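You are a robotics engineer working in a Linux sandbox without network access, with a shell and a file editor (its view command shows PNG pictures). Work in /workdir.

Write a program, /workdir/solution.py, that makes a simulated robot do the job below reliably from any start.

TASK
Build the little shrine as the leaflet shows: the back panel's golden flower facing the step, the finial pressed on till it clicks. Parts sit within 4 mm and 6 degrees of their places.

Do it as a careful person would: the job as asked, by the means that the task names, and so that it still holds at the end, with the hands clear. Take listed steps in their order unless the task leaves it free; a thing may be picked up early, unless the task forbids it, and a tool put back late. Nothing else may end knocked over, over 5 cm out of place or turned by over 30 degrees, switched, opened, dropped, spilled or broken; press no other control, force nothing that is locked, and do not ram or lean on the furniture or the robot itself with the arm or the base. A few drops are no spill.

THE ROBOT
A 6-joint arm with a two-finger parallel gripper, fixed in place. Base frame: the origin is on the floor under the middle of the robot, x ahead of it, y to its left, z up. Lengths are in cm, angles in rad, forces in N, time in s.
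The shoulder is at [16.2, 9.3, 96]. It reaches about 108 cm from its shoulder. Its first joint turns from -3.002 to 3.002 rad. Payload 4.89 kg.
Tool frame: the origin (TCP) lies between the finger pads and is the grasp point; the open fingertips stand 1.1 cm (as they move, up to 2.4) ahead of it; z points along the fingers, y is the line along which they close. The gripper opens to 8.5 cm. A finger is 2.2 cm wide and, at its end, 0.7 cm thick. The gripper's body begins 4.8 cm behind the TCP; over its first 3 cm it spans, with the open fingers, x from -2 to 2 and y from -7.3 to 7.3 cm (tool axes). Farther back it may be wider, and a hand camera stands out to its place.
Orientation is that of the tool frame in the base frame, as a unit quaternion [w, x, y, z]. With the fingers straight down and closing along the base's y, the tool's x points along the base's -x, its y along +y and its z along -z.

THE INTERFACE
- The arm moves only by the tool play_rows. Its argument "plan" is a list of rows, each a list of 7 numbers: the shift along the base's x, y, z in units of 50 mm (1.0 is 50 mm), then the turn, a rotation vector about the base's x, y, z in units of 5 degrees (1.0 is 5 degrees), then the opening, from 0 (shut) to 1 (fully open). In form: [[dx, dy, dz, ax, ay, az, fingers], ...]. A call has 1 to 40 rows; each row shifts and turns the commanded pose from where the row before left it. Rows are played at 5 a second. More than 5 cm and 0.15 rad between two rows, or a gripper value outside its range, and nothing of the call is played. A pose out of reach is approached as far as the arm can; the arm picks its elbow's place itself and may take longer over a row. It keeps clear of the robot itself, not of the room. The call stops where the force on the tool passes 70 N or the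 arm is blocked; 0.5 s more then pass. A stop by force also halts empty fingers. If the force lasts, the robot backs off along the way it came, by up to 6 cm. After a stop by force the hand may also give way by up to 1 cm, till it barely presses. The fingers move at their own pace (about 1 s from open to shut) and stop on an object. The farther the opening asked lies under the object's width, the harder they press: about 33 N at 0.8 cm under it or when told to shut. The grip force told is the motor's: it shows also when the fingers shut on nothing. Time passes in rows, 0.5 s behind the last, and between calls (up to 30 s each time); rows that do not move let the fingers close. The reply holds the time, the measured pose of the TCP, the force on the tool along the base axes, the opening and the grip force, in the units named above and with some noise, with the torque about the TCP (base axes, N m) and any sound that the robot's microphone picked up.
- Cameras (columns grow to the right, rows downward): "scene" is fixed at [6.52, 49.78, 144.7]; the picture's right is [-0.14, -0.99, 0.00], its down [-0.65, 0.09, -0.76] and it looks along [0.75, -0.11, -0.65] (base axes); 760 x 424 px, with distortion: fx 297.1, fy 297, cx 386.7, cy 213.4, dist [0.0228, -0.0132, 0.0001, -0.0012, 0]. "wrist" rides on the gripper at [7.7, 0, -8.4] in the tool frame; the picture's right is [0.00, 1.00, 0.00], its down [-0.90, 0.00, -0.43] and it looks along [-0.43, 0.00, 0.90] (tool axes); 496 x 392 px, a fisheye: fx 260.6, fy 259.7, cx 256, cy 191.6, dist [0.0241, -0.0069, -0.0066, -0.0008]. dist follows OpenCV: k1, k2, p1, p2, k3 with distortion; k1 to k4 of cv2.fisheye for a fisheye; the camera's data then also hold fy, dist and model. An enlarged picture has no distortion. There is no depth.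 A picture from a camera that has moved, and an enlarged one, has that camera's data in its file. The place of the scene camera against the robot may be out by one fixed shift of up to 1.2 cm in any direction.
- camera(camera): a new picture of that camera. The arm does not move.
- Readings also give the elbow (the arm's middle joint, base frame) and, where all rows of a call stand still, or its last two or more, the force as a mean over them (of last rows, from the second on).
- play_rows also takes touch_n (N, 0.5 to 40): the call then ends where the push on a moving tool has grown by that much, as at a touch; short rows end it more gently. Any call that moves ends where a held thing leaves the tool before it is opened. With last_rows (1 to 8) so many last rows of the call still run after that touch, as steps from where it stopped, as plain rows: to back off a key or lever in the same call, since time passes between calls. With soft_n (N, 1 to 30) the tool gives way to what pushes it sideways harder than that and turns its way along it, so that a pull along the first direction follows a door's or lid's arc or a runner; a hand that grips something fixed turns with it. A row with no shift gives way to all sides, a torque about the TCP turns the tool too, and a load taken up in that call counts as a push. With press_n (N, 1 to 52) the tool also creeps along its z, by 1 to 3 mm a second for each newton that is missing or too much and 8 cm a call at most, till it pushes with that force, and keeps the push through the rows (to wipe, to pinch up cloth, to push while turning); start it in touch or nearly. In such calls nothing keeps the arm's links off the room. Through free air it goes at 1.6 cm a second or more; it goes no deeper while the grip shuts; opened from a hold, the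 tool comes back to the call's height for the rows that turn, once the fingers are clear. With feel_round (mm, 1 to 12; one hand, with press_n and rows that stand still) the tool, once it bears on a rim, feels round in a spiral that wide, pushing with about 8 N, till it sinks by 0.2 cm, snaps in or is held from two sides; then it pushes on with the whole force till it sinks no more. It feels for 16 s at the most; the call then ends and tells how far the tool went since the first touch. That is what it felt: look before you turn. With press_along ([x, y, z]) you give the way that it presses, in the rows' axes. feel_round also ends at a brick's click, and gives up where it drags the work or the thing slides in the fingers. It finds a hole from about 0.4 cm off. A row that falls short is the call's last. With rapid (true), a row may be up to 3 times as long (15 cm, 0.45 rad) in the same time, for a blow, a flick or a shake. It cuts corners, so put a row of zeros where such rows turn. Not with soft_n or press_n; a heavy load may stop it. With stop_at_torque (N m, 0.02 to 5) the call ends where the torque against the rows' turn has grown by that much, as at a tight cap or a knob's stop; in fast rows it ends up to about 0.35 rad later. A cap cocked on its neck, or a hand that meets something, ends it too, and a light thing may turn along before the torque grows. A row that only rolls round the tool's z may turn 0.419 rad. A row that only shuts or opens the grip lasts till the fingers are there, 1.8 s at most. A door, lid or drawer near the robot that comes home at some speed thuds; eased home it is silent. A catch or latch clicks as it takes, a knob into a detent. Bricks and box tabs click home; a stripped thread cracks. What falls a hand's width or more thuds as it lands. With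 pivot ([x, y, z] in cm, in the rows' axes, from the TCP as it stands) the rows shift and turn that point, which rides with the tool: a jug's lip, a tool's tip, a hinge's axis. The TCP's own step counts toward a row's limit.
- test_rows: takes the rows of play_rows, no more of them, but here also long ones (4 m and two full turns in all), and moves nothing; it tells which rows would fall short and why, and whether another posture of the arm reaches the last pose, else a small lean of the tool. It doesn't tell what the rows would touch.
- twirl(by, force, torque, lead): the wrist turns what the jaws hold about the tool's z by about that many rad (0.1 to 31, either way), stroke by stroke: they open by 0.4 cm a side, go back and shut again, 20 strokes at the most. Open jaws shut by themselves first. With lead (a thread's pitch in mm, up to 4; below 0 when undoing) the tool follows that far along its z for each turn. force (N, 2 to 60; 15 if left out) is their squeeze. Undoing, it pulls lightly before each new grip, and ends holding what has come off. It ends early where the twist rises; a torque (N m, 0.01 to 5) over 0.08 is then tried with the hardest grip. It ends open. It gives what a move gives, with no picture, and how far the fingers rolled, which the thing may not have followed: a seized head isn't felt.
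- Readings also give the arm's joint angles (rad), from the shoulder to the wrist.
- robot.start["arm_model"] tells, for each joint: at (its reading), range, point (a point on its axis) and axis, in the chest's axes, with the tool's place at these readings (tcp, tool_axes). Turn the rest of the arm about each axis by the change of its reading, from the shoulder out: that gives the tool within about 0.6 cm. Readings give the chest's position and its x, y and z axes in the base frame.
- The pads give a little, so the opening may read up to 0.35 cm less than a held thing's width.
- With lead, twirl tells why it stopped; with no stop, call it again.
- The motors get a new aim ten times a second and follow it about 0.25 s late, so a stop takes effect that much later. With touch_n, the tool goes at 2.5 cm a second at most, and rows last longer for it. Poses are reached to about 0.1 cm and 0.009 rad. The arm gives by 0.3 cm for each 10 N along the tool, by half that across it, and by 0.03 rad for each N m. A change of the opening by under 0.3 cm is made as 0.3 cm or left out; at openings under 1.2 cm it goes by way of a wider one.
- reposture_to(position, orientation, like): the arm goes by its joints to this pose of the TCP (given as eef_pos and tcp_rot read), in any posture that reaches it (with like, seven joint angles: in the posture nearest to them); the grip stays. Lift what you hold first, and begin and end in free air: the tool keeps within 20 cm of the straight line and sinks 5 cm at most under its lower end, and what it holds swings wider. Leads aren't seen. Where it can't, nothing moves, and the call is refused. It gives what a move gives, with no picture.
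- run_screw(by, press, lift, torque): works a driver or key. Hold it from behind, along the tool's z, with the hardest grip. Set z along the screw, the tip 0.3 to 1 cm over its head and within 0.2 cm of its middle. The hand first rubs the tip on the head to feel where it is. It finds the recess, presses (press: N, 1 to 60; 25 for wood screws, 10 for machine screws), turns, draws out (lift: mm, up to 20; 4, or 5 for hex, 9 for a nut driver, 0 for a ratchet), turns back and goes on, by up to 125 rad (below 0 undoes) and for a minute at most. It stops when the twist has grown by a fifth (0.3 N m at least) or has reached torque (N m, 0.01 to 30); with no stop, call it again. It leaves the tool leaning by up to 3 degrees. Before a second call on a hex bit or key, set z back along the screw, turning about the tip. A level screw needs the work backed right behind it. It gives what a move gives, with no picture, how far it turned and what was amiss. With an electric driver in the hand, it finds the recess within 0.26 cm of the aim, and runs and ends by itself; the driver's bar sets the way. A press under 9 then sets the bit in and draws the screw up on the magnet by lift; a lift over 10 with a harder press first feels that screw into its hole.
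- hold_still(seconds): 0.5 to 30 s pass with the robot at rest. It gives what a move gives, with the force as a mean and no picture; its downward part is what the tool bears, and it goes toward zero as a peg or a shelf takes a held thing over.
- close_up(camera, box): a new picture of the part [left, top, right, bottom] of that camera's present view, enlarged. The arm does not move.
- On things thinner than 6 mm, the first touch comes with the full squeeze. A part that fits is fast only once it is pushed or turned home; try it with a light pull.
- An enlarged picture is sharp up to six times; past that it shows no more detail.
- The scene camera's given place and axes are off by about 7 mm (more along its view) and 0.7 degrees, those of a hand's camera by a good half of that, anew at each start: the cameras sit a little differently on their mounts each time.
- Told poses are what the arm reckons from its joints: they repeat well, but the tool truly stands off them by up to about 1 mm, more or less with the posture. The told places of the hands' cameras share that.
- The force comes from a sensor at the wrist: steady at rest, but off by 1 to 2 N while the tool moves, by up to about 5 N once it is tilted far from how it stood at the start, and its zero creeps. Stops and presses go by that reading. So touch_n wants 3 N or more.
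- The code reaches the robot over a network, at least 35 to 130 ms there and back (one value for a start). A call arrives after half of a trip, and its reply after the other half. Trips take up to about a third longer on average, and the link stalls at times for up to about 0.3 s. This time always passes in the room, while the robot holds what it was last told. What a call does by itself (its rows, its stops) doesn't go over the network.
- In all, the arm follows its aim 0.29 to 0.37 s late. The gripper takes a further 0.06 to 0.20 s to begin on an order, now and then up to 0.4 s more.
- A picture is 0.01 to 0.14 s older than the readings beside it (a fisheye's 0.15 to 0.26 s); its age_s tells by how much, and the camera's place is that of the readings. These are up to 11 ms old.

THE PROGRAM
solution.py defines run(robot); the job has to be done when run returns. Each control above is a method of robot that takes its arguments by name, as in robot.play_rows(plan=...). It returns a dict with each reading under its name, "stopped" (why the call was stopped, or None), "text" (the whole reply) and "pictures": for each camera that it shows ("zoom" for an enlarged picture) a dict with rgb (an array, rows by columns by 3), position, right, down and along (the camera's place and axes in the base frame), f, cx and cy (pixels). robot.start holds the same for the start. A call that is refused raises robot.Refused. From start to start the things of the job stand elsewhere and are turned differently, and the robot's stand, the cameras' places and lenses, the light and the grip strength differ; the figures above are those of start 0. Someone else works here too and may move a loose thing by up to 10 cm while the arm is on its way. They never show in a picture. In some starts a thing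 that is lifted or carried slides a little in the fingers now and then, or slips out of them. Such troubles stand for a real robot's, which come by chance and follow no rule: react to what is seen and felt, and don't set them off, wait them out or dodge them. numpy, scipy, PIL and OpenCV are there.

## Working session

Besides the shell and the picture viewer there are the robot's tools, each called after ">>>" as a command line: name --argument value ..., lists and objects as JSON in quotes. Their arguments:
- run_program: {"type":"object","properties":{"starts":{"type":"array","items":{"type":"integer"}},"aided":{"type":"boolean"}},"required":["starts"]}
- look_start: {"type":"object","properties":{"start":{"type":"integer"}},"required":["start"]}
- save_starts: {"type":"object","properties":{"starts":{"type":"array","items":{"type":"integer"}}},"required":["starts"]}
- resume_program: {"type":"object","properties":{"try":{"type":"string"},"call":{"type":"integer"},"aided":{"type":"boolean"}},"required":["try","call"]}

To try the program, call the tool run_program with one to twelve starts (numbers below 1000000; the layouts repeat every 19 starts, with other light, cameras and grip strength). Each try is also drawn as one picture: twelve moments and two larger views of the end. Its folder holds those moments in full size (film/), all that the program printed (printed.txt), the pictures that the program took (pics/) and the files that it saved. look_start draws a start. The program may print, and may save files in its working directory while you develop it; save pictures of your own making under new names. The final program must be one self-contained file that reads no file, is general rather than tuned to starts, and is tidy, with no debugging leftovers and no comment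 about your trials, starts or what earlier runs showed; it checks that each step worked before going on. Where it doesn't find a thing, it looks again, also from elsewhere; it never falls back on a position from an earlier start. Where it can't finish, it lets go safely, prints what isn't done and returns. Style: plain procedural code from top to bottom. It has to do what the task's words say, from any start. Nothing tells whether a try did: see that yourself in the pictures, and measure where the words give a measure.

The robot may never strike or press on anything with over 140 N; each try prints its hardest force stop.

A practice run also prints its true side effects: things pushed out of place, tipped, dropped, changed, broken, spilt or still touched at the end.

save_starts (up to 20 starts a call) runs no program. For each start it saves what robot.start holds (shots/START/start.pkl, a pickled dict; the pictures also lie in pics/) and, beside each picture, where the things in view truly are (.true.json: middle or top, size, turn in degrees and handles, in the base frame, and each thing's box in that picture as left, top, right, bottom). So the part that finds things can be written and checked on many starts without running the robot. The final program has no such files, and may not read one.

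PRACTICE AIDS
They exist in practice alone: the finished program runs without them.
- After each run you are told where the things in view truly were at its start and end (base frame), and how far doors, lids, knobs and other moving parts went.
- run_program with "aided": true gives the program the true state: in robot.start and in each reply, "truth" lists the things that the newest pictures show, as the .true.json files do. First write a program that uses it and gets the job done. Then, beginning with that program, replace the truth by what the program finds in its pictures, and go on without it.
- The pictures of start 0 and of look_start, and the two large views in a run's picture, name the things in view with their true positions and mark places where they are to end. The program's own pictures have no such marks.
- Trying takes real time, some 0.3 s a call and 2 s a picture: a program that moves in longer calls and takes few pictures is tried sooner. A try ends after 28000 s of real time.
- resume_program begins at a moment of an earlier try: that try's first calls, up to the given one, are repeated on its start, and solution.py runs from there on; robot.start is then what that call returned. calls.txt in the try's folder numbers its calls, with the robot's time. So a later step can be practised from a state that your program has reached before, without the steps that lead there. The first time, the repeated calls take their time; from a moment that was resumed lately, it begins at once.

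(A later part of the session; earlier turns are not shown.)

```bash
cd /workdir && ls runs | tail -15 && ls runs/035_start5009 && cat runs/035_start5009/printed.txt && wc -l runs/035_start5009/calls.txt && head -c 6000 runs/035_start5009/calls.txt
```

```text
031_start115
031_start116
032_start116
033_start2
034_start5
035_start5001
035_start5002
035_start5003
035_start5004
035_start5005
035_start5006
035_start5007
035_start5008
035_start5009
035_start5010
calls.txt
film
film.png
pics
printed.txt
solution.py
Not done: no panel is to be found. Parts still to be fitted: panel, rail, rail, pillar, pillar, pillar, pillar, roof, tier, dome, finial.
335 runs/035_start5009/calls.txt
1 3.8 s play_rows
2 3.9 s close_up
3 9.6 s close_up
4 10.0 s close_up
5 15.7 s play_rows
6 15.9 s close_up
7 21.3 s play_rows
8 21.5 s close_up
9 24.1 s play_rows
10 24.2 s close_up
11 28.2 s play_rows
12 28.5 s close_up
13 31.0 s play_rows
14 31.2 s close_up
15 34.4 s play_rows
16 34.5 s close_up
17 37.8 s close_up
18 38.9 s close_up
19 39.1 s close_up
20 39.4 s close_up
21 39.7 s close_up
22 40.0 s close_up
23 41.1 s close_up
24 41.4 s close_up
25 42.8 s close_up
26 43.1 s close_up
27 43.8 s close_up
28 44.1 s close_up
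29 46.4 s play_rows
30 46.5 s close_up
31 49.3 s close_up
32 49.6 s close_up
33 50.2 s close_up
34 50.5 s close_up
35 54.6 s play_rows
36 54.7 s close_up
37 56.4 s close_up
38 60.7 s close_up
39 61.5 s close_up
40 62.2 s close_up
41 66.3 s play_rows
42 66.5 s close_up
43 69.4 s play_rows
44 72.1 s play_rows
45 73.5 s play_rows
46 75.4 s play_rows
47 78.0 s play_rows
48 79.8 s play_rows
49 81.5 s play_rows
50 83.9 s play_rows
51 85.9 s play_rows
52 86.0 s close_up
53 90.0 s play_rows
54 90.1 s close_up
55 123.8 s play_rows
56 124.0 s close_up
57 127.9 s play_rows
58 128.1 s close_up
59 162.8 s play_rows
60 163.0 s close_up
61 166.9 s play_rows
62 167.1 s close_up
63 200.8 s play_rows
64 201.0 s close_up
65 204.9 s play_rows
66 205.0 s close_up
67 238.6 s play_rows
68 238.7 s close_up
69 242.6 s play_rows
70 242.8 s close_up
71 277.7 s play_rows
72 277.9 s close_up
73 281.8 s play_rows
74 281.9 s close_up
75 315.5 s play_rows
76 315.6 s close_up
77 319.6 s play_rows
78 319.7 s close_up
79 353.5 s play_rows
80 353.6 s close_up
81 357.6 s play_rows
82 357.7 s close_up
83 392.4 s play_rows
84 392.8 s close_up
85 396.7 s play_rows
86 396.8 s close_up
87 430.6 s play_rows
88 430.8 s close_up
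89 434.7 s play_rows
90 434.8 s close_up
91 468.9 s play_rows
92 469.1 s close_up
93 473.0 s play_rows
94 473.1 s close_up
95 508.5 s play_rows
96 508.6 s close_up
97 512.6 s play_rows
98 512.7 s close_up
99 546.2 s play_rows
100 546.3 s close_up
101 549.3 s close_up
102 549.5 s close_up
103 549.8 s close_up
104 551.1 s close_up
105 551.6 s close_up
106 551.9 s close_up
107 552.4 s close_up
108 552.6 s close_up
109 554.7 s play_rows
110 554.8 s close_up
111 558.1 s play_rows
112 558.2 s close_up
113 560.3 s close_up
114 561.1 s close_up
115 561.5 s close_up
116 561.7 s close_up
117 562.0 s close_up
118 562.2 s close_up
119 563.0 s close_up
120 563.3 s close_up
121 563.9 s close_up
122 564.5 s close_up
123 564.7 s close_up
124 565.2 s close_up
125 567.5 s play_rows
126 567.6 s close_up
127 572.6 s play_rows
128 572.8 s close_up
129 574.1 s close_up
130 577.1 s close_up
131 577.7 s close_up
132 578.2 s close_up
133 580.4 s play_rows
134 580.6 s close_up
135 584.3 s play_rows
136 584.4 s close_up
137 586.7 s close_up
138 586.9 s close_up
139 588.3 s close_up
140 589.3 s close_up
141 591.8 s play_rows
142 591.9 s close_up
143 595.6 s play_rows
144 595.7 s close_up
145 598.0 s close_up
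146 598.8 s close_up
147 599.0 s close_up
148 599.3 s close_up
149 599.6 s close_up
150 599.8 s close_up
151 600.6 s close_up
152 600.9 s close_up
153 601.6 s close_up
154 602.1 s close_up
155 602.4 s close_up
156 602.9 s close_up
157 603.1 s close_up
158 605.1 s play_rows
159 605.2 s close_up
160 606.4 s close_up
161 609.3 s play_rows
162 609.5 s close_up
163 613.4 s play_rows
164 613.5 s close_up
165 647.5 s play_rows
166 647.7 s close_up
167 651.6 s play_rows
168 651.8 s close_up
169 686.5 s play_rows
170 686.6 s close_up
171 690.7 s play_rows
172 690.9 s close_up
173 724.6 s play_rows
174 724.7 s close_up
175 728.7 s play_rows
176 728.8 s close_up
177 758.9 s close_up
178 762.9 s play_rows
179 763.1 s close_up
180 767.0 s play_rows
181 767.1 s close_up
182 800.9 s play_rows
183 801.0 s close_up
184 805.0 s play_rows
185 805.1 s close_up
186 839.9 s play_rows
187 840.0 s close_up
188 844.0 s play_rows
189 844.1 s close_up
190 877.9 s play_rows
191 878.0 s close_up
192 881.9 s play_rows
193 882.1 s close_up
194 915.6 s play_rows
195 915.7 s close_up
196 919.7 s play_rows
197 919.9 s close_up
198 954.9 s play_rows
199 955.0 s close_up
200 959.0 s play_rows
201 959.1 s close_up
202 992.7 s play_rows
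203 992.8 s close_up
204 996.8 s play_rows
205 996.9 s close_up
206 1030.7 s play_rows
207 1030.8 s close_up
208 1034.8 s play_rows
209 1034.9 s close_up
210 1069.6 s play_rows
211 1069.8 s close_up
212 1073.8 s play_rows
213 1073.9 s close_up
214 1107.6 s play_rows
215 1107.8 s close_up
216 1111.7 s play_rows
217 1111.9 s close_up
218 1146.0 s play_rows
219 1146.1 s close_up
220 1150.1 s play_rows
221 1150.2 s close_up
222 1185.5 s play_rows
223 1185.7 s close_up
224 1189.7 s play_rows
225 1189.8 s close_up
226 1223.1 s play_rows
227 1223.3 s close_up
228 1227.3 s close_up
229 1227.6 s close_up
230 1228.2 s close_up
231 1228.4 s close_up
232 1228.9 s close_up
233 1229.2 s close_up
234 1231.4 s play_rows
235 1231.5 s close_up
236 1235.2 s play_rows
237 1235.4 s close_up
238 1238.2 s close_up
239 1238.5 s close_up
240 1238.8 s close_up
241 1239.0 s close_up
242 1239.2 s close_up
243 1240.2 s close_up
244 1240.5 s close_up
245 1241.2 s close_up
246 1241.8 s close_up
247 1242.1 s close_up
248 1242.6 s close_up
249 1242.9 s close_up
250 1245.1 s play_rows
251 1245.2 s close_up
252 1250.4 s play_rows
253 1250.5 s close_up
254 1251.9 s close_up
255 1255.2 s close_up
256 1255.8 s close_up
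257 1256.3 s close_up
258 1258.6 s play_rows
259 1258.7 s close_up
260 1262.6 s play_rows
261 1262.8 s close_up
262 1265.4 s close_up
263 1270.0 s play_rows
264 1270.1 s close_up
265 1273.9 s play_rows
266 1274.0 s close_up
267 1276.6 s close_up
268 1277.5 s close_up
269 1277.8 s close_up
270 1278.1 s close_up
271 1278.3 s close_up
272 1278.6 s close_up
273 1279.5 s close_up
274 1279.7 s close_up
275 1280.5 s close_up
276 1281.1 s close_up
277 1281.4 s close_up
278 1281.9 s close_up
279 1282.1 s close_up
280 1284.2 s play_rows
281 1284.3 s close_up
282 1289.3 s play_rows
283 1289.4 s close_up
284 1292.5 s close_up
285 1292.8 s close_up
286 1
```

```bash
cd /workdir; wc -l dev/p*.py
```

```text
  246 dev/p1_shapes.py
  126 dev/p2_arm.py
  194 dev/p3_vision.py
  643 dev/p4_job.py
   28 dev/plans.py
 1237 total
```

View /workdir/runs/035_start5009/film.png

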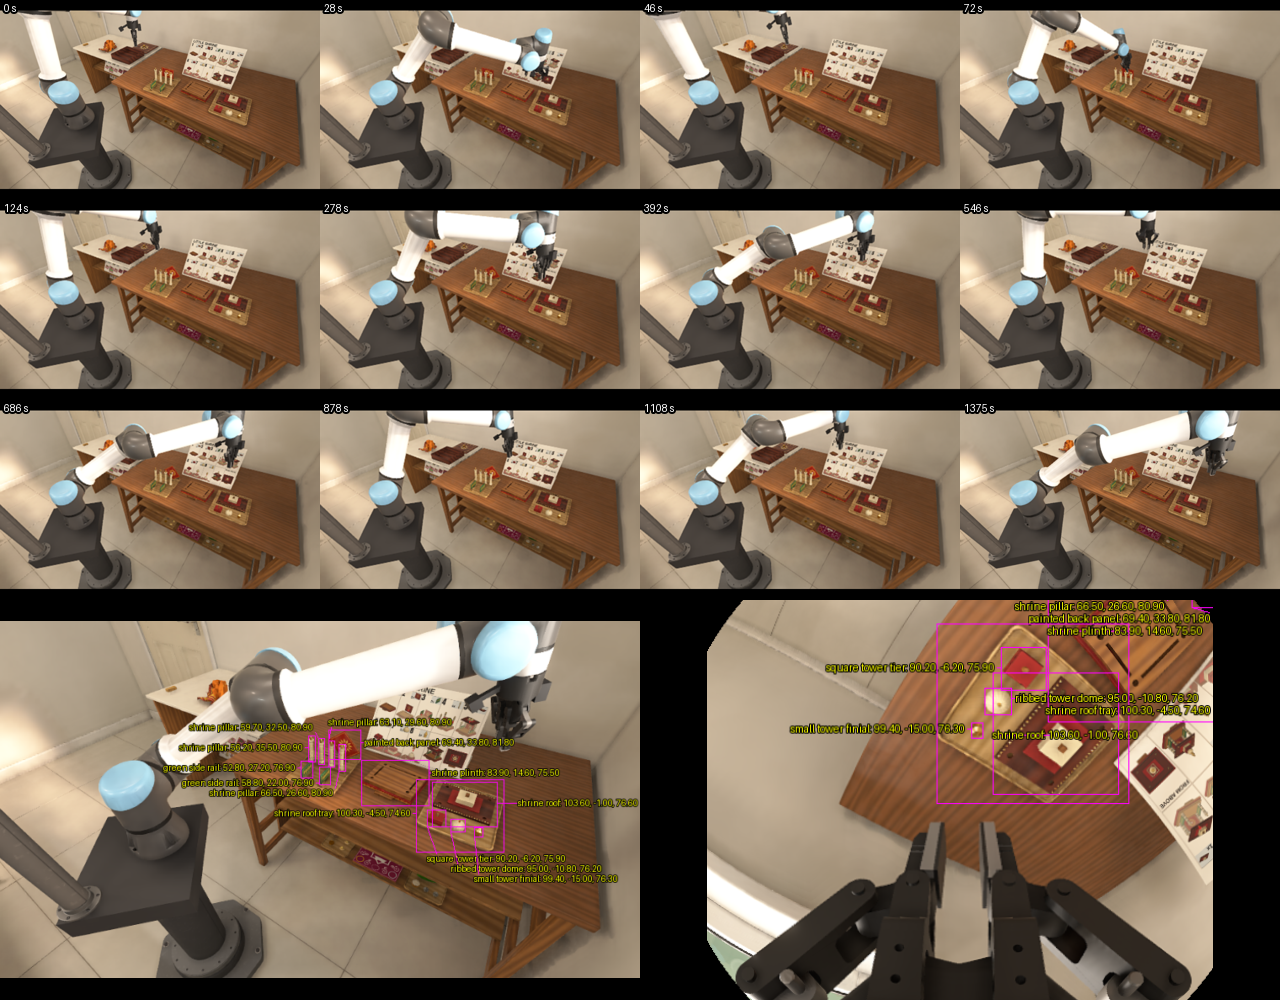

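```bash
cd /workdir; cp -r dev /tmp/dev_bak7; cat dev/p4_job.py | sed -n 1,330p
```

```text
# ---------------------------------------------------------------- the things on the table
# turns: how many ways round a part looks alike (0: any); grip: height and width of the place to
# hold it by; holds: (heading, tilt) of the hand on it, best first; depth: how far it goes in or on;
# sight: how much round its seat is looked at closely; aside: where it hangs meanwhile, so that the
# camera sees past it (along and across the heading); rest: the height of its foot in the tray;
# racked: how much of it the rack hides; lies: the (lean, spin) that it may have after a fall;
# pinches: (height, axis, width) of the places to take it by then; rights: the leans at which it
# may be let go and comes to stand.

def part(count, turns, grip=None, holds=(), depth=0.0, sight=0.0, aside=(0, 0), colour=None,
         rest=TRAY_Z, racked=-1.0, lies=(), pinches=(), rights=(0,)):
    return SimpleNamespace(**locals())


ALONG = [(heading, tilt) for tilt in (15, 25, 5, 35, -5) for heading in (0, 180)]
FROM_FRONT = [(-90, -tilt) for tilt in (45, 50, 55)]
PARTS = {
    "plinth": part(1, 1, rest=PLINTH_Z, racked=-4),
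    "roof": part(1, 2, (3.15, 5.6), FROM_FRONT, 1.8, 12, (18, 0),
                 lies=[(0, 0), (12, 0), (12, 90)], pinches=[(2.6, 0, 5.6), (2.6, 1, 5.6)]),
    "panel": part(1, 1, (8.3, 0.6), ALONG, 1.4, 3, (0, -1.5), "red", racked=1.25,
                  lies=[(lean, spin) for lean in (0, 90, 108) for spin in (90, -90)], pinches=[(8.3, 1, 0.6)]),
    "pillar": part(4, 0, (10.2, 2.2), [(0, tilt) for tilt in (20, 30, 40, 5)], 1.2, 4, rest=TRAY_Z + 0.2, racked=1.25,
                   lies=[(0, 0), (75, 0), (90, 0), (105, 0)], rights=(),
                   pinches=[(6, 1, 1.65), (10.2, 1, 2.2), (1.6, 1, 2.2)]),
    "rail": part(2, 2, (3.4, 0.6), ALONG, 1.4, 3, (0, -1.5), "green", racked=1.25,
                 lies=[(0, 90), (70, 90), (90, 90), (110, 90)], pinches=[(3.4, 1, 0.6), (3.4, 0, 7), (2.45, 2, 4.8)]),
    "tier": part(1, 4, (1.8, 4.6), FROM_FRONT, 0.9, 4.5, (6, 0),
                 lies=[(0, 0), (20, 0), (90, 0), (150, 0)], pinches=[(0.7, 1, 4.6)], rights=(0, 25, 40, 50)),
    "dome": part(1, 0, (1.8, 4.1), FROM_FRONT, 1.0, 3.5, (5.5, 0),
                 lies=[(0, 0), (25, 0), (100, 0), (120, 0), (135, 0)], pinches=[(0.8, 1, 4.1)],
                 rights=(0, 25, 35, 45)),
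    "finial": part(1, 0, (2.0, 1.9), FROM_FRONT, 0.8, 2.5, (3.5, 0),
                   lies=[(0, 0), (30, 0), (90, 0), (115, 0)], pinches=[(1.6, 1, 1.9)]),
}
STEPS = [("panel", "plinth", shift(0, 5.2, -1.4)),
         *[("rail", "plinth", shift(x, 0, -1.4) @ turn(z=90 * DEG)) for x in (7.2, -7.2)],
         *[("pillar", "plinth", shift(x, y, -1.2)) for x, y in CORNERS],
         ("roof", "plinth", shift(z=9.5)), ("tier", "roof", shift(z=3.3)),
         ("dome", "tier", shift(z=1.9)), ("finial", "dome", shift(z=2.6))]
AROUND = np.array([(x, y, 0) for y in (-3, -18, 13) for x in (-25, 25, 0)] + [(-45, -4, 0), (45, -4, 0)])
STANDING = [1, 1, 0.02, 0.002, 0.002, 0.1]
ANY_WAY = [1, 1, 1, 0.25, 0.25, 0.25]
SEEN, LIKELY, PLAIN = 0.42, 0.5, 0.6
HOVER = 1.8
NUDGES = [(0, 0), (0, -0.08), (0, 0.08), (0.11, 0), (-0.11, 0), (0, 0), (0, -0.16), (0, 0.16), (0.22, 0), (-0.22, 0)]

things, failed_grasps = [], []
load = SimpleNamespace(thing=None, hold=None, first_hold=None, origin=None)


class Thing:
    def __init__(self, kind, pose, quality=1.0, fallen=False):
        self.kind, self.spec, self.shape = kind, PARTS[kind], SHAPES[kind]
        self.pose, self.quality, self.fallen, self.placed = pose, quality, fallen, False


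def placed(kind):
    return next(k for k in things if k.placed and k.kind == kind)


def is_missing(kind, quality=0.0):
    return sum(k.kind == kind and (k.placed or k.quality > quality) for k in things) < PARTS[kind].count


def others_than(thing, view):
    """The shapes that may hide this thing."""
    others = [(k.shape, k.pose) for k in things if k is not thing and norm((k.pose - thing.pose)[:2, 3]) < 20]
    return others + [(load.thing.shape, view.tool @ load.hold)] if load.thing else others


def is_clear(T, margin):
    """Whether the hand and its load keep the margin from every thing and from the trays."""
    bodies = [(hand_shape(round(arm.width, 1), True), T)]
    if load.thing:
        bodies.append((load.thing.shape, T @ load.hold))
    return all(bottom_of(a, A) > TABLE_Z + 2.3 * margin
               and not any(overlap(a, A, k.shape, k.pose, margin) for k in things) for a, A in bodies)


def travel(T):
    """Rise as far as the things between call for, cross over and come down at the pose."""
    start = arm.aim
    for height in np.arange(min(start[2, 3], T[2, 3], 115), 116, 2):
        stops = [within_reach(shift(z=height - A[2, 3]) @ A) if height > A[2, 3] else A for A in (start, T)]
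        margins = ((A, min(1.5, 0.4 * min(norm((A - end)[:3, 3]) for end in (start, T)) - 0.3))
                   for A in map(within_reach, between(*stops, 2.0)))
        if all(is_clear(A, margin) for A, margin in margins):
            break
    poses = [within_reach(A) for A in path(*stops, T, stride=3.0 if load.thing else 4.0)[:-3]] + [T] * 3
    return play([B for A, C in zip([start] + poses, poses) for B in between(A, C, 4.9)])


# ---------------------------------------------------------------- finding things

def look_at(point, radius, distance, swing=0, tilt=10, aside=0.0):
    """Bring the camera to this distance from the point, swung round it by some degrees, and look."""
    heading = np.arctan2(point[1], point[0] - BASE_AXIS[0]) + swing * DEG
    R = hand_turn(heading, tilt * DEG)
    sight = hand_turn(heading, (tilt + 16) * DEG)[:3, 2]
    T = shift(*point - distance * sight - carry(R, camera.place[:3, 3])) @ R @ shift(y=aside)
    poses = [within_reach(shift(z=rise) @ T) for rise in range(0, 21, 2)]
    travel(next((k for k in poses if is_clear(k, 2.0)), poses[-1]))
    return take_view(point, radius)


def is_turned_round(T, *views):
    """Whether the panel's red side, which bears the flower, is where this pose has its plain back."""
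    sides = [y / norm([x, y, z - 5.5]) for x, y, z in (carry(inv(T), k.told[:3, 3]) for k in views)]
    best = np.argmax(np.abs(sides))
    face = project(views[best], carry(T, grid(3.5, 0.5, np.eye(3)[::2]) + [0, 0, 5.5]))
    red = cv2.remap(coloured(views[best], "red"), face[None].astype(np.float32), None, cv2.INTER_NEAREST)
    return (red.mean() > 0.15) == (sides[best] > 0)


def detect(view, kind, middle, half):
    """New things of this kind that stand in the square round the middle and that a close-up confirms."""
    spec, shape = PARTS[kind], SHAPES[kind]
    cell, step = (12, 0.5 if kind == "plinth" else 0.4) if spec.turns else (3, 0.25)
    yaws = np.arange(0, 360 / spec.turns, 6) * DEG if spec.turns else [0]
    poses = [shift(middle[0] + x, middle[1] + y, spec.rest) @ turn(z=a) for x, y, _ in grid(half, cell) for a in yaws]
    if spec.colour:
        view = only_near(view, spec.colour, 0.45 * pixels_per_cm(view, poses[len(poses) // 2]))
    doubt = STANDING if things else [1, 1, 0.7, 0.01, 0.01, 0.1]
    guesses = scan(view, shape, poses, grid(cell / 2, step), step, lowest=spec.racked)[:6 + 3 * spec.count]
    fits = [fit(view, shape, T, doubt, lowest=spec.racked, reach=step + 0.1) for T in guesses]
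    tried, found = [], []
    for T, quality in sorted(fits, key=lambda k: -k[1]):
        if quality < LIKELY - 0.05 or len(tried) > spec.count:
            break
        if any(norm((T - k.pose)[:2, 3]) < 3 or overlap(shape, T, k.shape, k.pose, 0) for k in things + tried):
            continue
        tried.append(Thing(kind, T))
        close = take_view(middle_of(shape, T), size_of(shape) + 1)
        T, quality = best_fit(close, tried[-1], 0.6, 0, doubt, spec.racked)
        if kind == "panel" and is_turned_round(T, view):
            T = T @ turn(z=np.pi)
        if quality > LIKELY:
            found.append(Thing(kind, T, quality))
    return found


def best_fit(view, thing, span, swing, doubt, lowest=-np.inf):
    """Search the view for a thing, up to span cm and swing degrees off its last known pose."""
    step, others = 0.15 if span < 3 else 0.3, others_than(thing, view)
    yaws = np.arange(-swing, swing + 1, 3) * DEG if thing.spec.turns else [0]
    cell = np.clip(span * 2, step, 1.2 if len(yaws) == 1 else 8)
    level = level_frame(thing.shape, thing.pose)
    poses = [shift(*k) @ thing.pose @ level @ turn(z=a) @ inv(level) for k in grid(span, cell) for a in yaws]
    guesses = [thing.pose] + scan(view, thing.shape, poses, grid(cell / 2, step), step, others, lowest)[:3 * (span > 0)]
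    return max((fit(view, thing.shape, T, doubt, others, lowest, 0.2) for T in guesses), key=lambda k: k[1])


def calibrate(plinth):
    """Work out the camera's error and the plinth's pose from several sides; says whether they agree."""
    pairings = []
    for swing, tilt, aside in ((-140, -36, 0), (-50, 12, -9), (-50, 12, 9), (40, 17, -9), (40, 17, 9)):
        view = look_at(plinth.pose[:3, 3], 14, 27, swing, tilt, aside)
        fits = [best_fit(view, Thing("plinth", plinth.pose @ turn(z=a)), 2.4, 3, [1, 1, 0.7, 0.01, 0.01, 0.1])
                for a in (0, np.pi)]
        plinth.pose, quality = max(fits, key=lambda k: k[1])
        if quality < LIKELY:
            return False
        pairings.append(match(view, plinth.shape, plinth.pose, 0))
    level = shift(*plinth.pose[:2, 3], PLINTH_Z) @ turn(z=yaw_of(plinth.pose))
    d = adjust(pairings, level, np.zeros(12), [2, 2, 1e-4, 1e-5, 1e-5, 0.1, 1, 1, 1, 0.02, 0.02, 0.02], 14)
    plinth.pose, camera.error = level @ from_six(d[:6]), from_six(d[6:])
    play_of_arm = [0.2, 0.2, 0.2, 0.005, 0.005, 0.005]
    return all(fit(k.view, plinth.shape, plinth.pose, play_of_arm)[1] > 0.8 * k.quality for k in pairings)


def find_plinth():
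    for spot in [(75, 0), (60, 35), (60, -35), (50, 0)] * 2:
        camera.error = np.eye(4)
        for plinth in detect(look_at(np.array([*spot, PLINTH_Z]), 36, 52), "plinth", spot, 24):
            if calibrate(plinth):
                plinth.placed = True
                things.append(plinth)
                return
    raise Unfinished("the plinth is not to be found")


def survey(middle, swings=(0, -35)):
    """Take stock anew of the parts that stand round this point; while any are missing, from a second side too."""
    middle = middle[:2]
    things[:] = [k for k in things if k.placed or k.fallen or norm(k.pose[:2, 3] - middle) > 18]
    for swing in swings:
        wanted = [kind for kind in PARTS if is_missing(kind, 1 if swing == swings[0] else PLAIN)]
        if wanted:
            view = look_at(np.array([*middle, TRAY_Z + 3]), 22, 44, swing)
        for kind in wanted:
            things.extend(detect(view, kind, middle, 18))
            alike = sorted((k for k in things if k.kind == kind), key=lambda k: -k.quality - k.placed)
            things[:] = [k for k in things if k not in alike[PARTS[kind].count:]]
        near = [k.pose[:2, 3] for k in things if not k.placed and norm(k.pose[:2, 3] - middle) < 18]
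        middle = np.mean([middle, *near], axis=0)


def landing_points(middle, goal, step):
    """Where a part may have come down round the middle: on the table, on what is built, or at its goal."""
    points = grid(14, step) + [*middle[:2], 0]
    heights = np.arange(TABLE_Z + 0.25, 95, 0.25)
    columns = points[:, None] + np.outer(heights, [0, 0, 1])
    solid = np.any([is_inside(k.shape, carry(inv(k.pose), columns), 0.01) for k in things if k.placed], axis=0)
    tops = points + np.outer((solid * heights).max(1), [0, 0, 1])
    return np.vstack([columns[:, 0], tops[solid.any(1)], grid(2, step) + goal[:3, 3] + [0, 0, 0.5]])


def in_place_of(shape, T):
    """The parts that cannot be where they were last seen if this shape is here."""
    return [k for k in things if k.kind != "plinth" and overlap(shape, T, k.shape, k.pose, -0.25)]


def find_fallen(kind, middle, goal):
    """Look from two sides for a part that lies or leans somewhere round the middle."""
    spec, shape, step = PARTS[kind], SHAPES[kind], 0.3
    known = [(k.shape, k.pose) for k in things]
    views = [look_at(np.array([*middle[:2], PLINTH_Z]), 18, 38, swing, 12) for swing in (-55, 55)]
    for view in views:
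        discount(view, known)
    points = landing_points(middle, goal, step)
    origin = np.array([*middle[:2], PLINTH_Z])
    stride = np.clip(35 / size_of(shape), 5, 20)
    slanted = [(lean, spin) for lean in (25, 45, 62, 125) for spin in ((0, 90, -90) if spec.turns else (0,))]
    fits = []
    for lies in (spec.lies, slanted):
        poses = [resting(shape, turn(z=a * DEG) @ turn(y=lean * DEG) @ turn(z=spin * DEG), origin)
                 for lean, spin in lies for a in (np.arange(0, 360, stride) if lean or spec.turns else [0])]
        for view, other in (views, views[::-1]):
            for T in scan(view, shape, poses, points - origin, step)[:10]:
                T = fit(view, shape, T, ANY_WAY, known, reach=0.4)[0]
                ray = middle_of(shape, T) - view.told[:3, 3]
                depths = np.outer(np.arange(-3, 3, 0.15), ray / norm(ray))
                for T in scan(other, shape, [T], depths, step, known) or [T]:
                    fits.append(fit(view, shape, T, ANY_WAY, known, reach=0.35, also=[other]))
        fits = [(T, quality) for T, quality in fits if bottom_of(shape, T) > TABLE_Z - 0.4
                and all(quality > PLAIN and not k.placed and k.kind != kind for k in in_place_of(shape, T))]
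        T, quality = max(fits, key=lambda k: k[1], default=(None, 0))
        if quality > PLAIN:
            break
    if quality < LIKELY + 0.03:
        return
    things[:] = [k for k in things if k not in in_place_of(shape, T)]
    close = take_view(middle_of(shape, T), size_of(shape) + 1)
    T = fit(close, shape, T, [0.3, 0.3, 0.3, 0.1, 0.1, 0.1], known, also=views[:1])[0]
    if kind == "panel" and is_turned_round(T, *views):
        T = T @ turn(z=np.pi)
    gap = min((z - bottom_of(shape, T) for z in (TABLE_Z, TRAY_Z, PLINTH_Z)), key=abs)
    things.append(Thing(kind, shift(z=gap * (abs(gap) < 0.3)) @ T, quality, fallen=True))


def search(kind, goal, point, dropped):
    """Look for a missing part round the point, then all round the plinth: in the trays, or fallen."""
    spots = [point, *carry(placed("plinth").pose, AROUND)]
    for spot in [] if dropped else spots[:3]:
        if is_missing(kind):
            survey(spot)
    for spot in spots:
        if is_missing(kind):
            find_fallen(kind, spot, goal)
    for spot in spots:
        if is_missing(kind):
            survey(spot, (35, 0))


# ---------------------------------------------------------------- choosing a hold

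def can_hold(thing, T, width, ways):
    """Whether the hand gets to this pose on the thing, from so many cm back, without leaning to the leaflet."""
    hand = hand_shape(round(width + 1.0, 1), True)
    heights, is_finger = carry(T, skin(hand))[:, 2], skin(hand)[:, 2] > tip_length(width + 1.0) - 3.2
    return (T[:3, 2] @ placed("plinth").pose[:3, 1] > -0.35 and abs(T[2, 1]) < 0.45
            and heights.min() > TABLE_Z - 0.1 and heights[~is_finger].min() > TABLE_Z + 1.5
            and reachable(T) and reachable(shift(z=2.5) @ T)
            and not any(norm((T - k)[:3, 3]) < 1.5 and T[:3, 2] @ k[:3, 2] > 0.98 for k in failed_grasps)
            and not any(overlap(hand, T @ shift(z=-way), k.shape, k.pose, 0.15)
                        for way in ways for k in things if k is not thing))


def faces_well(T):
    """Whether the hand comes from the robot's side or, with the camera on top, from the plinth's front."""
    heading = yaw_of(placed("plinth").pose) - 90 * DEG if T[2, 0] > 0.2 else 0
    return abs(wrap(yaw_of(T) - heading)) < 80 * DEG and lean_of(T) > 122 * DEG


def clear_of_floor(thing, pose, grasp, width):
    """The grasp, raised as far as the fingertips need to clear what the thing lies on; None if they then miss it."""
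    corners = np.array([(x, y * (width / 2 + 0.7), tip_length(width)) for x in (-1.1, 1.1) for y in (-1, 1)])
    tips, floor = carry(pose @ grasp, corners), bottom_of(thing.shape, pose)
    if (abs(carry(inv(placed("plinth").pose), tips)[:, :2]) < [9.7, 7.7]).all(1).any():
        floor = max(floor, PLINTH_Z)
    rise = max(0, floor + 0.17 - tips[:, 2].min())
    return inv(pose) @ shift(z=rise) @ pose @ grasp if rise < 1.7 else None


def alike_poses(thing):
    """The thing's pose in all the ways round that look alike."""
    count = thing.spec.turns or 12
    upright = np.arctan2(thing.pose[2, 1], thing.pose[2, 0]) if not thing.spec.turns else 0
    return [thing.pose @ turn(z=upright + k * 2 * np.pi / count) for k in range(count)]


def plan_hold(thing, goal):
    """A hold that works both where the thing is and at its goal: the thing's pose, as turned
    for that hold, the tool in the thing's frame, the width, and the goal's turn."""
    spec = thing.spec
    height, width = spec.grip
    starts = alike_poses(thing)
    if spec.turns:
        ends = [turn(z=k * 2 * np.pi / spec.turns) for k in range(spec.turns)]
    else:
        ends = [turn(z=a * DEG) for a in (0, 15, -15, 30, -30, 45, 60, 90)]
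        if lean_of(thing.pose) < 20 * DEG:
            starts = [thing.pose @ turn(z=yaw_of(goal @ k) - yaw_of(thing.pose)) for k in ends]
    offsets = (0, 0.25 * width, 0.4 * width) if spec.turns and width > 1 else (0,)
    for offset, spare, (heading, tilt), start in product(offsets, (0.6, 0.15), spec.holds, starts):
        usual = shift(0, -offset, height) @ hand_turn(heading * DEG, tilt * DEG) @ shift(z=1.1 - tip_length(width))
        grasp = clear_of_floor(thing, start, usual, width)
        if grasp is None or not reachable(start @ grasp, spare):
            continue
        is_steep = thing.fallen and lean_of(start @ grasp) > 145 * DEG
        if (is_steep or faces_well(start @ grasp)) and can_hold(thing, start @ grasp, width, (0, 3, 6)):
            for end in ends:
                if faces_well(goal @ end @ grasp) and can_hold(thing, goal @ end @ grasp, width, (0, 3)):
                    return start, grasp, width, end
    return None


def plan_rescue(thing):
    """The same for a thing that has to be set down first, on the table in front of the plinth: upright
```

```bash
cd /workdir && cat dev/p4_job.py | sed -n 331,650p
```

```text
    if that can be done in one move, else lying with its top to the front. Gives that pose last."""
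    spec, plinth = thing.spec, placed("plinth").pose
    tilts = (0, 10, -10, 20, -20, 30, -30, 36, -38, 42, -46, -52, -58, -64)
    holds = []
    for tilt, start, (height, axis, width), sign in product(tilts, alike_poses(thing), spec.pinches, (1, -1)):
        x, y, z = sign * start[:3, axis]
        if abs(z) < 0.45:
            T = (shift(*(start @ shift(z=height))[:3, 3]) @ turn(z=np.arctan2(-x, y)) @ turn(x=np.arcsin(z))
                 @ hand_turn(0, tilt * DEG) @ shift(z=1.1 - tip_length(width)))
            grasp = clear_of_floor(thing, start, inv(start) @ T, width)
            if grasp is not None and can_hold(thing, start @ grasp, width, (0, 3, 6)):
                holds.append((start, grasp, width))
    spot = carry(plinth, np.array([0, -17.0, TABLE_Z - PLINTH_Z]))
    lying = 90 if spec.racked > 0 else lean_of(thing.pose) / DEG
    ends = [*product(spec.rights, (0, 180, 90, -90, 45, -45, 135, -135)), *product([lying], (-90, -120, -60, 0, 180))]
    for (lean, yaw), (start, grasp, width) in product(ends, holds):
        spin = np.round(np.arctan2(start[2, 1], -start[2, 0]) / (90 * DEG)) * 90 * DEG * bool(lean)
        target = resting(thing.shape, turn(z=yaw_of(plinth) + yaw * DEG) @ turn(y=lean * DEG) @ turn(z=spin), spot)
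        T = shift(z=0.8 * (0 < lean < 60)) @ target @ grasp
        if abs(T[2, 1]) < 0.05 and can_hold(thing, T, width, (0, 3)):
            return start, grasp, width, target
    return None


# ---------------------------------------------------------------- picking and placing

def open_to(width):
    arm.opening = min(1.0, width / FULL_OPENING)


def pick(thing, grasp, width):
    """Look at the thing from close by, take it and lift it out; says whether it is in the hand."""
    open_to(width + 1.6)
    for _ in range(3):
        travel(within_reach(thing.pose @ grasp @ shift(z=-7)))
        view = take_view(middle_of(thing.shape, thing.pose), size_of(thing.shape) + 1)
        before = thing.pose
        doubt = [1, 1, 0.04, 0.02, 0.02, 0.15] if thing.fallen else STANDING
        thing.pose, quality = best_fit(view, thing, 1.2, 6, doubt, -1 if thing.fallen else thing.spec.racked)
        if quality < SEEN:
            return False
        if norm((thing.pose - before)[:3, 3]) < 0.5:
            break
    T = thing.pose @ grasp
    arm.aim = arm.pose
    arrived = go(T @ shift(z=-4), touch_n=12) and go(T, stride=0.5, touch_n=8)
    if arrived:
        settle(T)
    elif thing.fallen:
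        arrived = norm((arm.pose - T)[:3, 3]) < 1.3
    hold = inv(arm.pose) @ thing.pose
    if arrived:
        grip(0)
    if not arrived or abs(arm.width - width + 0.1) > 0.35:
        failed_grasps.append(T)
        grip(width + 1.6)
        go(arm.aim @ shift(z=-7))
        return False
    things.remove(thing)
    x, _, z, _, pitch, _ = to_six(hold @ grasp)
    load.hold = load.first_hold = shift(x, 0, z) @ turn(y=pitch) @ inv(grasp)
    load.thing, load.origin = thing, arm.pose @ load.hold
    arm.held_width, arm.heard = arm.width, ""
    go(shift(z=3.5) @ arm.aim, stride=0.5)
    return True


def fit_hold():
    """Fit the held part anew: it may have sunk in the fingers, or swung about the pads."""
    thing = load.thing
    view = take_view(middle_of(thing.shape, arm.pose @ load.hold) - [0, 0, 0.5], size_of(thing.shape) + 0.5)
    others = [(k.shape, k.pose) for k in things]
    prior = view.tool @ load.first_hold
    pads = shift(*carry(view.tool, np.array([0, 0, tip_length(arm.width) - 1.1]))) @ turn(z=yaw_of(view.tool))
    about = inv(prior) @ pads
    edge_on = arm.width < 1
    doubt = [0.04, 0.1, 0.5, 0.005, 0.08, 1e-4] if edge_on else [0.2, 0.1, 0.5, 0.005, 0.08, 0.005]
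    poses = [pads @ turn(y=a * DEG) @ inv(about) for a in np.arange(-24, 25, 1.5)]
    slides = np.array([(x, 0, z) for x in ([0] if edge_on else np.arange(-0.4, 0.5, 0.1))
                       for z in np.arange(-2, 0.8, 0.1)]) @ pads[:3, :3].T
    guesses = [view.tool @ load.hold] + scan(view, thing.shape, poses, slides, 0.1, others)[:4]
    fits = [fit(view, thing.shape, T, doubt, others, reach=0.15, prior=prior, about=about) for T in guesses]
    T = max(fits, key=lambda k: k[1] + 0.05 * (k is fits[0]))[0]
    if edge_on:
        foot = dict(thing.shape, highest=2.0)
        T = max((fit(view, foot, T @ shift(x), [0.3, 0.1, 1e-4, 1e-5, 1e-5, 1e-5], reach=0.05)
                 for x in (0, -0.08, 0.08, -0.16, 0.16)), key=lambda k: k[1])[0]
    load.hold = inv(view.tool) @ T


def measure_hold():
    """Find out how the part lies in the fingers, twice if it has slid far; says whether it has slid at all."""
    before = load.hold
    fit_hold()
    if norm((load.hold - before)[:3, 3]) > 0.4:
        fit_hold()
    return norm((load.hold - before)[:3, 3]) > 0.2


def move_built(support, T):
    """Put the support at this pose, and move all that is built along with it."""
    change = T @ inv(support.pose)
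    for k in things:
        if k.placed:
            k.pose = change @ k.pose


def measure_support(support, point, radius):
    """Fit the plinth or the topmost part anew: first as a whole, then closely round the point.

    Says whether it stands where it did; if it does not, the plinth is sought from farther off."""
    whole = 0.75 * size_of(support.shape)
    view = take_view(point, max(radius, whole))
    T, quality = best_fit(view, support, 0.6, 0, [1, 1, 1e-4, 1e-5, 1e-5, 0.05])
    if quality < SEEN:
        plinth = placed("plinth")
        T, quality = best_fit(look_at(plinth.pose[:3, 3], 24, 42), plinth, 12, 30, STANDING)
        if quality > LIKELY:
            move_built(plinth, T)
        return False
    move_built(support, T)
    if radius < whole:
        view = take_view(point, radius)
        move_built(support, best_fit(view, support, 0, 0, [0.1, 0.1, 1e-4, 1e-5, 1e-5, 0.001])[0])
    return True


def tool_over(goal, height, along=0.0, across=0.0):
    """The tool's pose with the held part this high over the goal, and this far off it."""
    T = shift(z=height) @ goal @ inv(load.hold)
    return shift(*carry(turn(z=yaw_of(T)), np.array([along, across, 0]))) @ T


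def lower_onto(goal, depth):
    """Lower the held part by feel; says whether it came to rest at the goal's height."""
    above = tool_over(goal, depth + 0.7)
    arm.aim = arm.pose
    if go(above, stride=0.4, touch_n=6):
        settle(above, load.hold[:3, 3])
        go(shift(z=-depth - 1.4) @ arm.aim, stride=0.1, touch_n=6 if depth else 3)
    return -0.5 < (arm.pose @ load.hold - goal)[2, 3] < 0.3


def let_go(pose):
    """Open the fingers on the held part, which is at this pose, and draw back."""
    thing, width = load.thing, arm.held_width
    load.thing, arm.held_width, thing.pose = None, 0.0, pose
    things.append(thing)
    grip(width + 1.1)
    go(arm.aim @ shift(z=-6), stride=1.0)


def put_down(pose):
    """Set the held part down at this pose, on the table or in its rack."""
    depth = 0 if load.thing.fallen else max(load.thing.spec.racked, 0)
    for nudge in NUDGES if depth else NUDGES[:1]:
        travel(tool_over(pose, depth + HOVER))
        measure_hold()
        if lower_onto(tool_over(pose, 0, *nudge) @ load.hold, depth):
            break
    let_go(pose)


def place(support, seat):
    """Set the held part on its seat and let go of it, or else put it back; says whether it went home."""
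    spec = load.thing.spec
    misses = 0
    for _ in NUDGES:
        goal = support.pose @ seat
        travel(within_reach(tool_over(goal, spec.depth + HOVER, *spec.aside)))
        if measure_hold():
            misses = 0
        point = goal[:3, 3] + [0, 0, 0 if spec.aside[0] else spec.depth]
        if spec.aside[1]:
            point -= (load.thing.shape["boxes"][0][2] + 0.5) * turn(z=yaw_of(arm.pose))[:3, 0]
        if not measure_support(support, point, spec.sight):
            continue
        goal = support.pose @ seat
        travel(tool_over(goal, spec.depth + HOVER))
        if spec.aside[0]:
            measure_hold()
        if lower_onto(tool_over(goal, 0, *NUDGES[misses]) @ load.hold, spec.depth):
            let_go(goal)
            return True
        misses += 1
        go(shift(z=(tool_over(goal, spec.depth + HOVER) - arm.aim)[2, 3]) @ arm.aim, stride=0.5)
    put_down(load.origin)
    return False


def is_seated(thing):
    """Look whether the part sits where it should, neither high nor aslant; at the panel from the step's side."""
    middle, radius = middle_of(thing.shape, thing.pose), size_of(thing.shape) + 1.5
    if thing.kind == "panel":
        view = look_at(middle, radius, 27, yaw_of(thing.pose) / DEG + 85, 25)
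        if is_turned_round(thing.pose, view):
            return False
    else:
        view = take_view(middle, radius)
    others = others_than(thing, view)
    play_in_slot = (0, -1.5, 1.5, -3, 3) if thing.kind in ("panel", "rail") else (0,)
    seated = max(fit(view, thing.shape, thing.pose @ shift(z=0.7) @ turn(x=a * DEG) @ shift(z=-0.7),
                     [0.1, 0.1, 0.1, 0.01, 0.01, 0.02], others, reach=0.15)[1] for a in play_in_slot)
    poses = [thing.pose @ turn(y=a * DEG) for a in range(-12, 13, 3)]
    for guess in scan(view, thing.shape, poses, np.outer(np.arange(0.5, 2.2, 0.1), [0, 0, 1]), 0.1, others)[:1]:
        T, raised = fit(view, thing.shape, guess, [0.1, 0.1, 0.1, 0.03, 0.03, 0.03], others, reach=0.15)
        if raised > seated + 0.1 and (T - thing.pose)[2, 3] > 0.4:
            return False
    return seated > SEEN


def is_at(thing, goal):
    """Whether the thing was seen at the goal, in one of the ways round that look alike."""
    twist = min(norm(to_six(inv(goal) @ T)[3:]) if thing.spec.turns else lean_of(T) for T in alike_poses(thing))
    return twist < 4 * DEG and norm(middle_of(thing.shape, thing.pose) - middle_of(thing.shape, goal)) < 0.25


def bring_home(thing, support, seat):
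    """One go at a part. One that lies too badly to be taken to its seat is only set down better."""
    if is_at(thing, support.pose @ seat):
        thing.pose, thing.placed = support.pose @ seat, True
        return
    among_racks = (thing.spec.racked > 0 and lean_of(thing.pose) > 20 * DEG
                   and bottom_of(thing.shape, thing.pose) > TABLE_Z + 0.3)
    plan = not among_racks and plan_hold(thing, support.pose @ seat)
    if plan:
        thing.pose, grasp, width, end = plan
        if pick(thing, grasp, width) and place(support, seat @ end):
            thing.placed = is_seated(thing)
            thing.fallen = not thing.placed
        return
    plan, thing.fallen = thing.fallen and plan_rescue(thing), True
    if plan:
        thing.pose, grasp, width, target = plan
        if pick(thing, grasp, width):
            put_down(target)
    else:
        failed_grasps.clear()


def build(kind, support, seat):
    """Bring a part of this kind to its seat on the support; one that goes astray is sought and taken anew."""
    plinth = placed("plinth")
    point, dropped = carry(plinth.pose, AROUND[2]), False
    for _ in range(10):
        goal = support.pose @ seat
        search(kind, goal, point, dropped)
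        loose = sorted((k for k in things if k.kind == kind and not k.placed),
                       key=lambda k: (not k.fallen, (inv(plinth.pose) @ k.pose)[0, 3]))
        if not loose:
            raise Unfinished(f"no {kind} is to be found")
        thing = next((k for k in loose if k.fallen or plan_hold(k, goal)), loose[0])
        try:
            bring_home(thing, support, seat)
        except Slipped:
            thing.fallen = True
            let_go(arm.pose @ load.hold)
        if thing.placed:
            return
        things[:] = [k for k in things if k is not thing]
        point, dropped = middle_of(thing.shape, thing.pose), thing.fallen
    raise Unfinished(f"the {kind} could not be brought home")


def press_finial():
    """Press on the finial's tip with one shut fingertip, harder and harder till it clicks."""
    finial, heading = placed("finial"), yaw_of(arm.pose)
    arm.opening = 0.0
    for tilt in (0, -5, -10, -15):
        T = shift(*finial.pose[:3, 3] + [0, 0, 3.6]) @ hand_turn(heading, tilt * DEG) @ shift(0, 0.35, -tip_length(0))
        if reachable(shift(z=2) @ T):
            break
    for _ in range(2):
        travel(shift(z=2) @ T)
        if not go(shift(z=-0.6) @ T, stride=0.1, touch_n=4):
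            for force in (10, 17, 24, 31, 38, 45, 52):
                if "snap" not in arm.heard:
                    read(arm.robot.play_rows(plan=[[0] * 7] * 8, press_n=force, press_along=[0, 0, -1]))
        go(shift(z=7) @ arm.aim, stride=1.0)
        if "snap" in arm.heard:
            return
    raise Unfinished("the finial has not clicked")


def check_shrine():
    """Stand back and look whether the tower is still in place."""
    look_at(placed("tier").pose[:3, 3], 12, 28, -90, -30)
    astray = [kind for kind in ("roof", "tier", "dome", "finial") if not is_seated(placed(kind))]
    if astray:
        raise Unfinished("out of place: " + ", ".join(astray))


def run(robot):
    arm.robot = robot
    read(robot.start)
    arm.aim = arm.pose
    camera.lens = robot.start["pictures"]["wrist"]
    camera.place = inv(arm.pose) @ told_pose(camera.lens)
    try:
        find_plinth()
        for tray in AROUND[:2]:
            survey(carry(placed("plinth").pose, tray))
        for kind, support, seat in STEPS:
            build(kind, placed(support), seat)
        press_finial()
        check_shrine()
        print("The shrine is built.")
    except (Unfinished, robot.Refused) as why:
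        unplaced = [kind for kind, _, _ in STEPS[max(0, sum(k.placed for k in things) - 1):]]
        print(f"Not done: {why}. Parts still to be fitted: {', '.join(unplaced) or 'none'}.")
        if load.thing:
            with suppress(Slipped, robot.Refused):
                put_down(load.origin)
```

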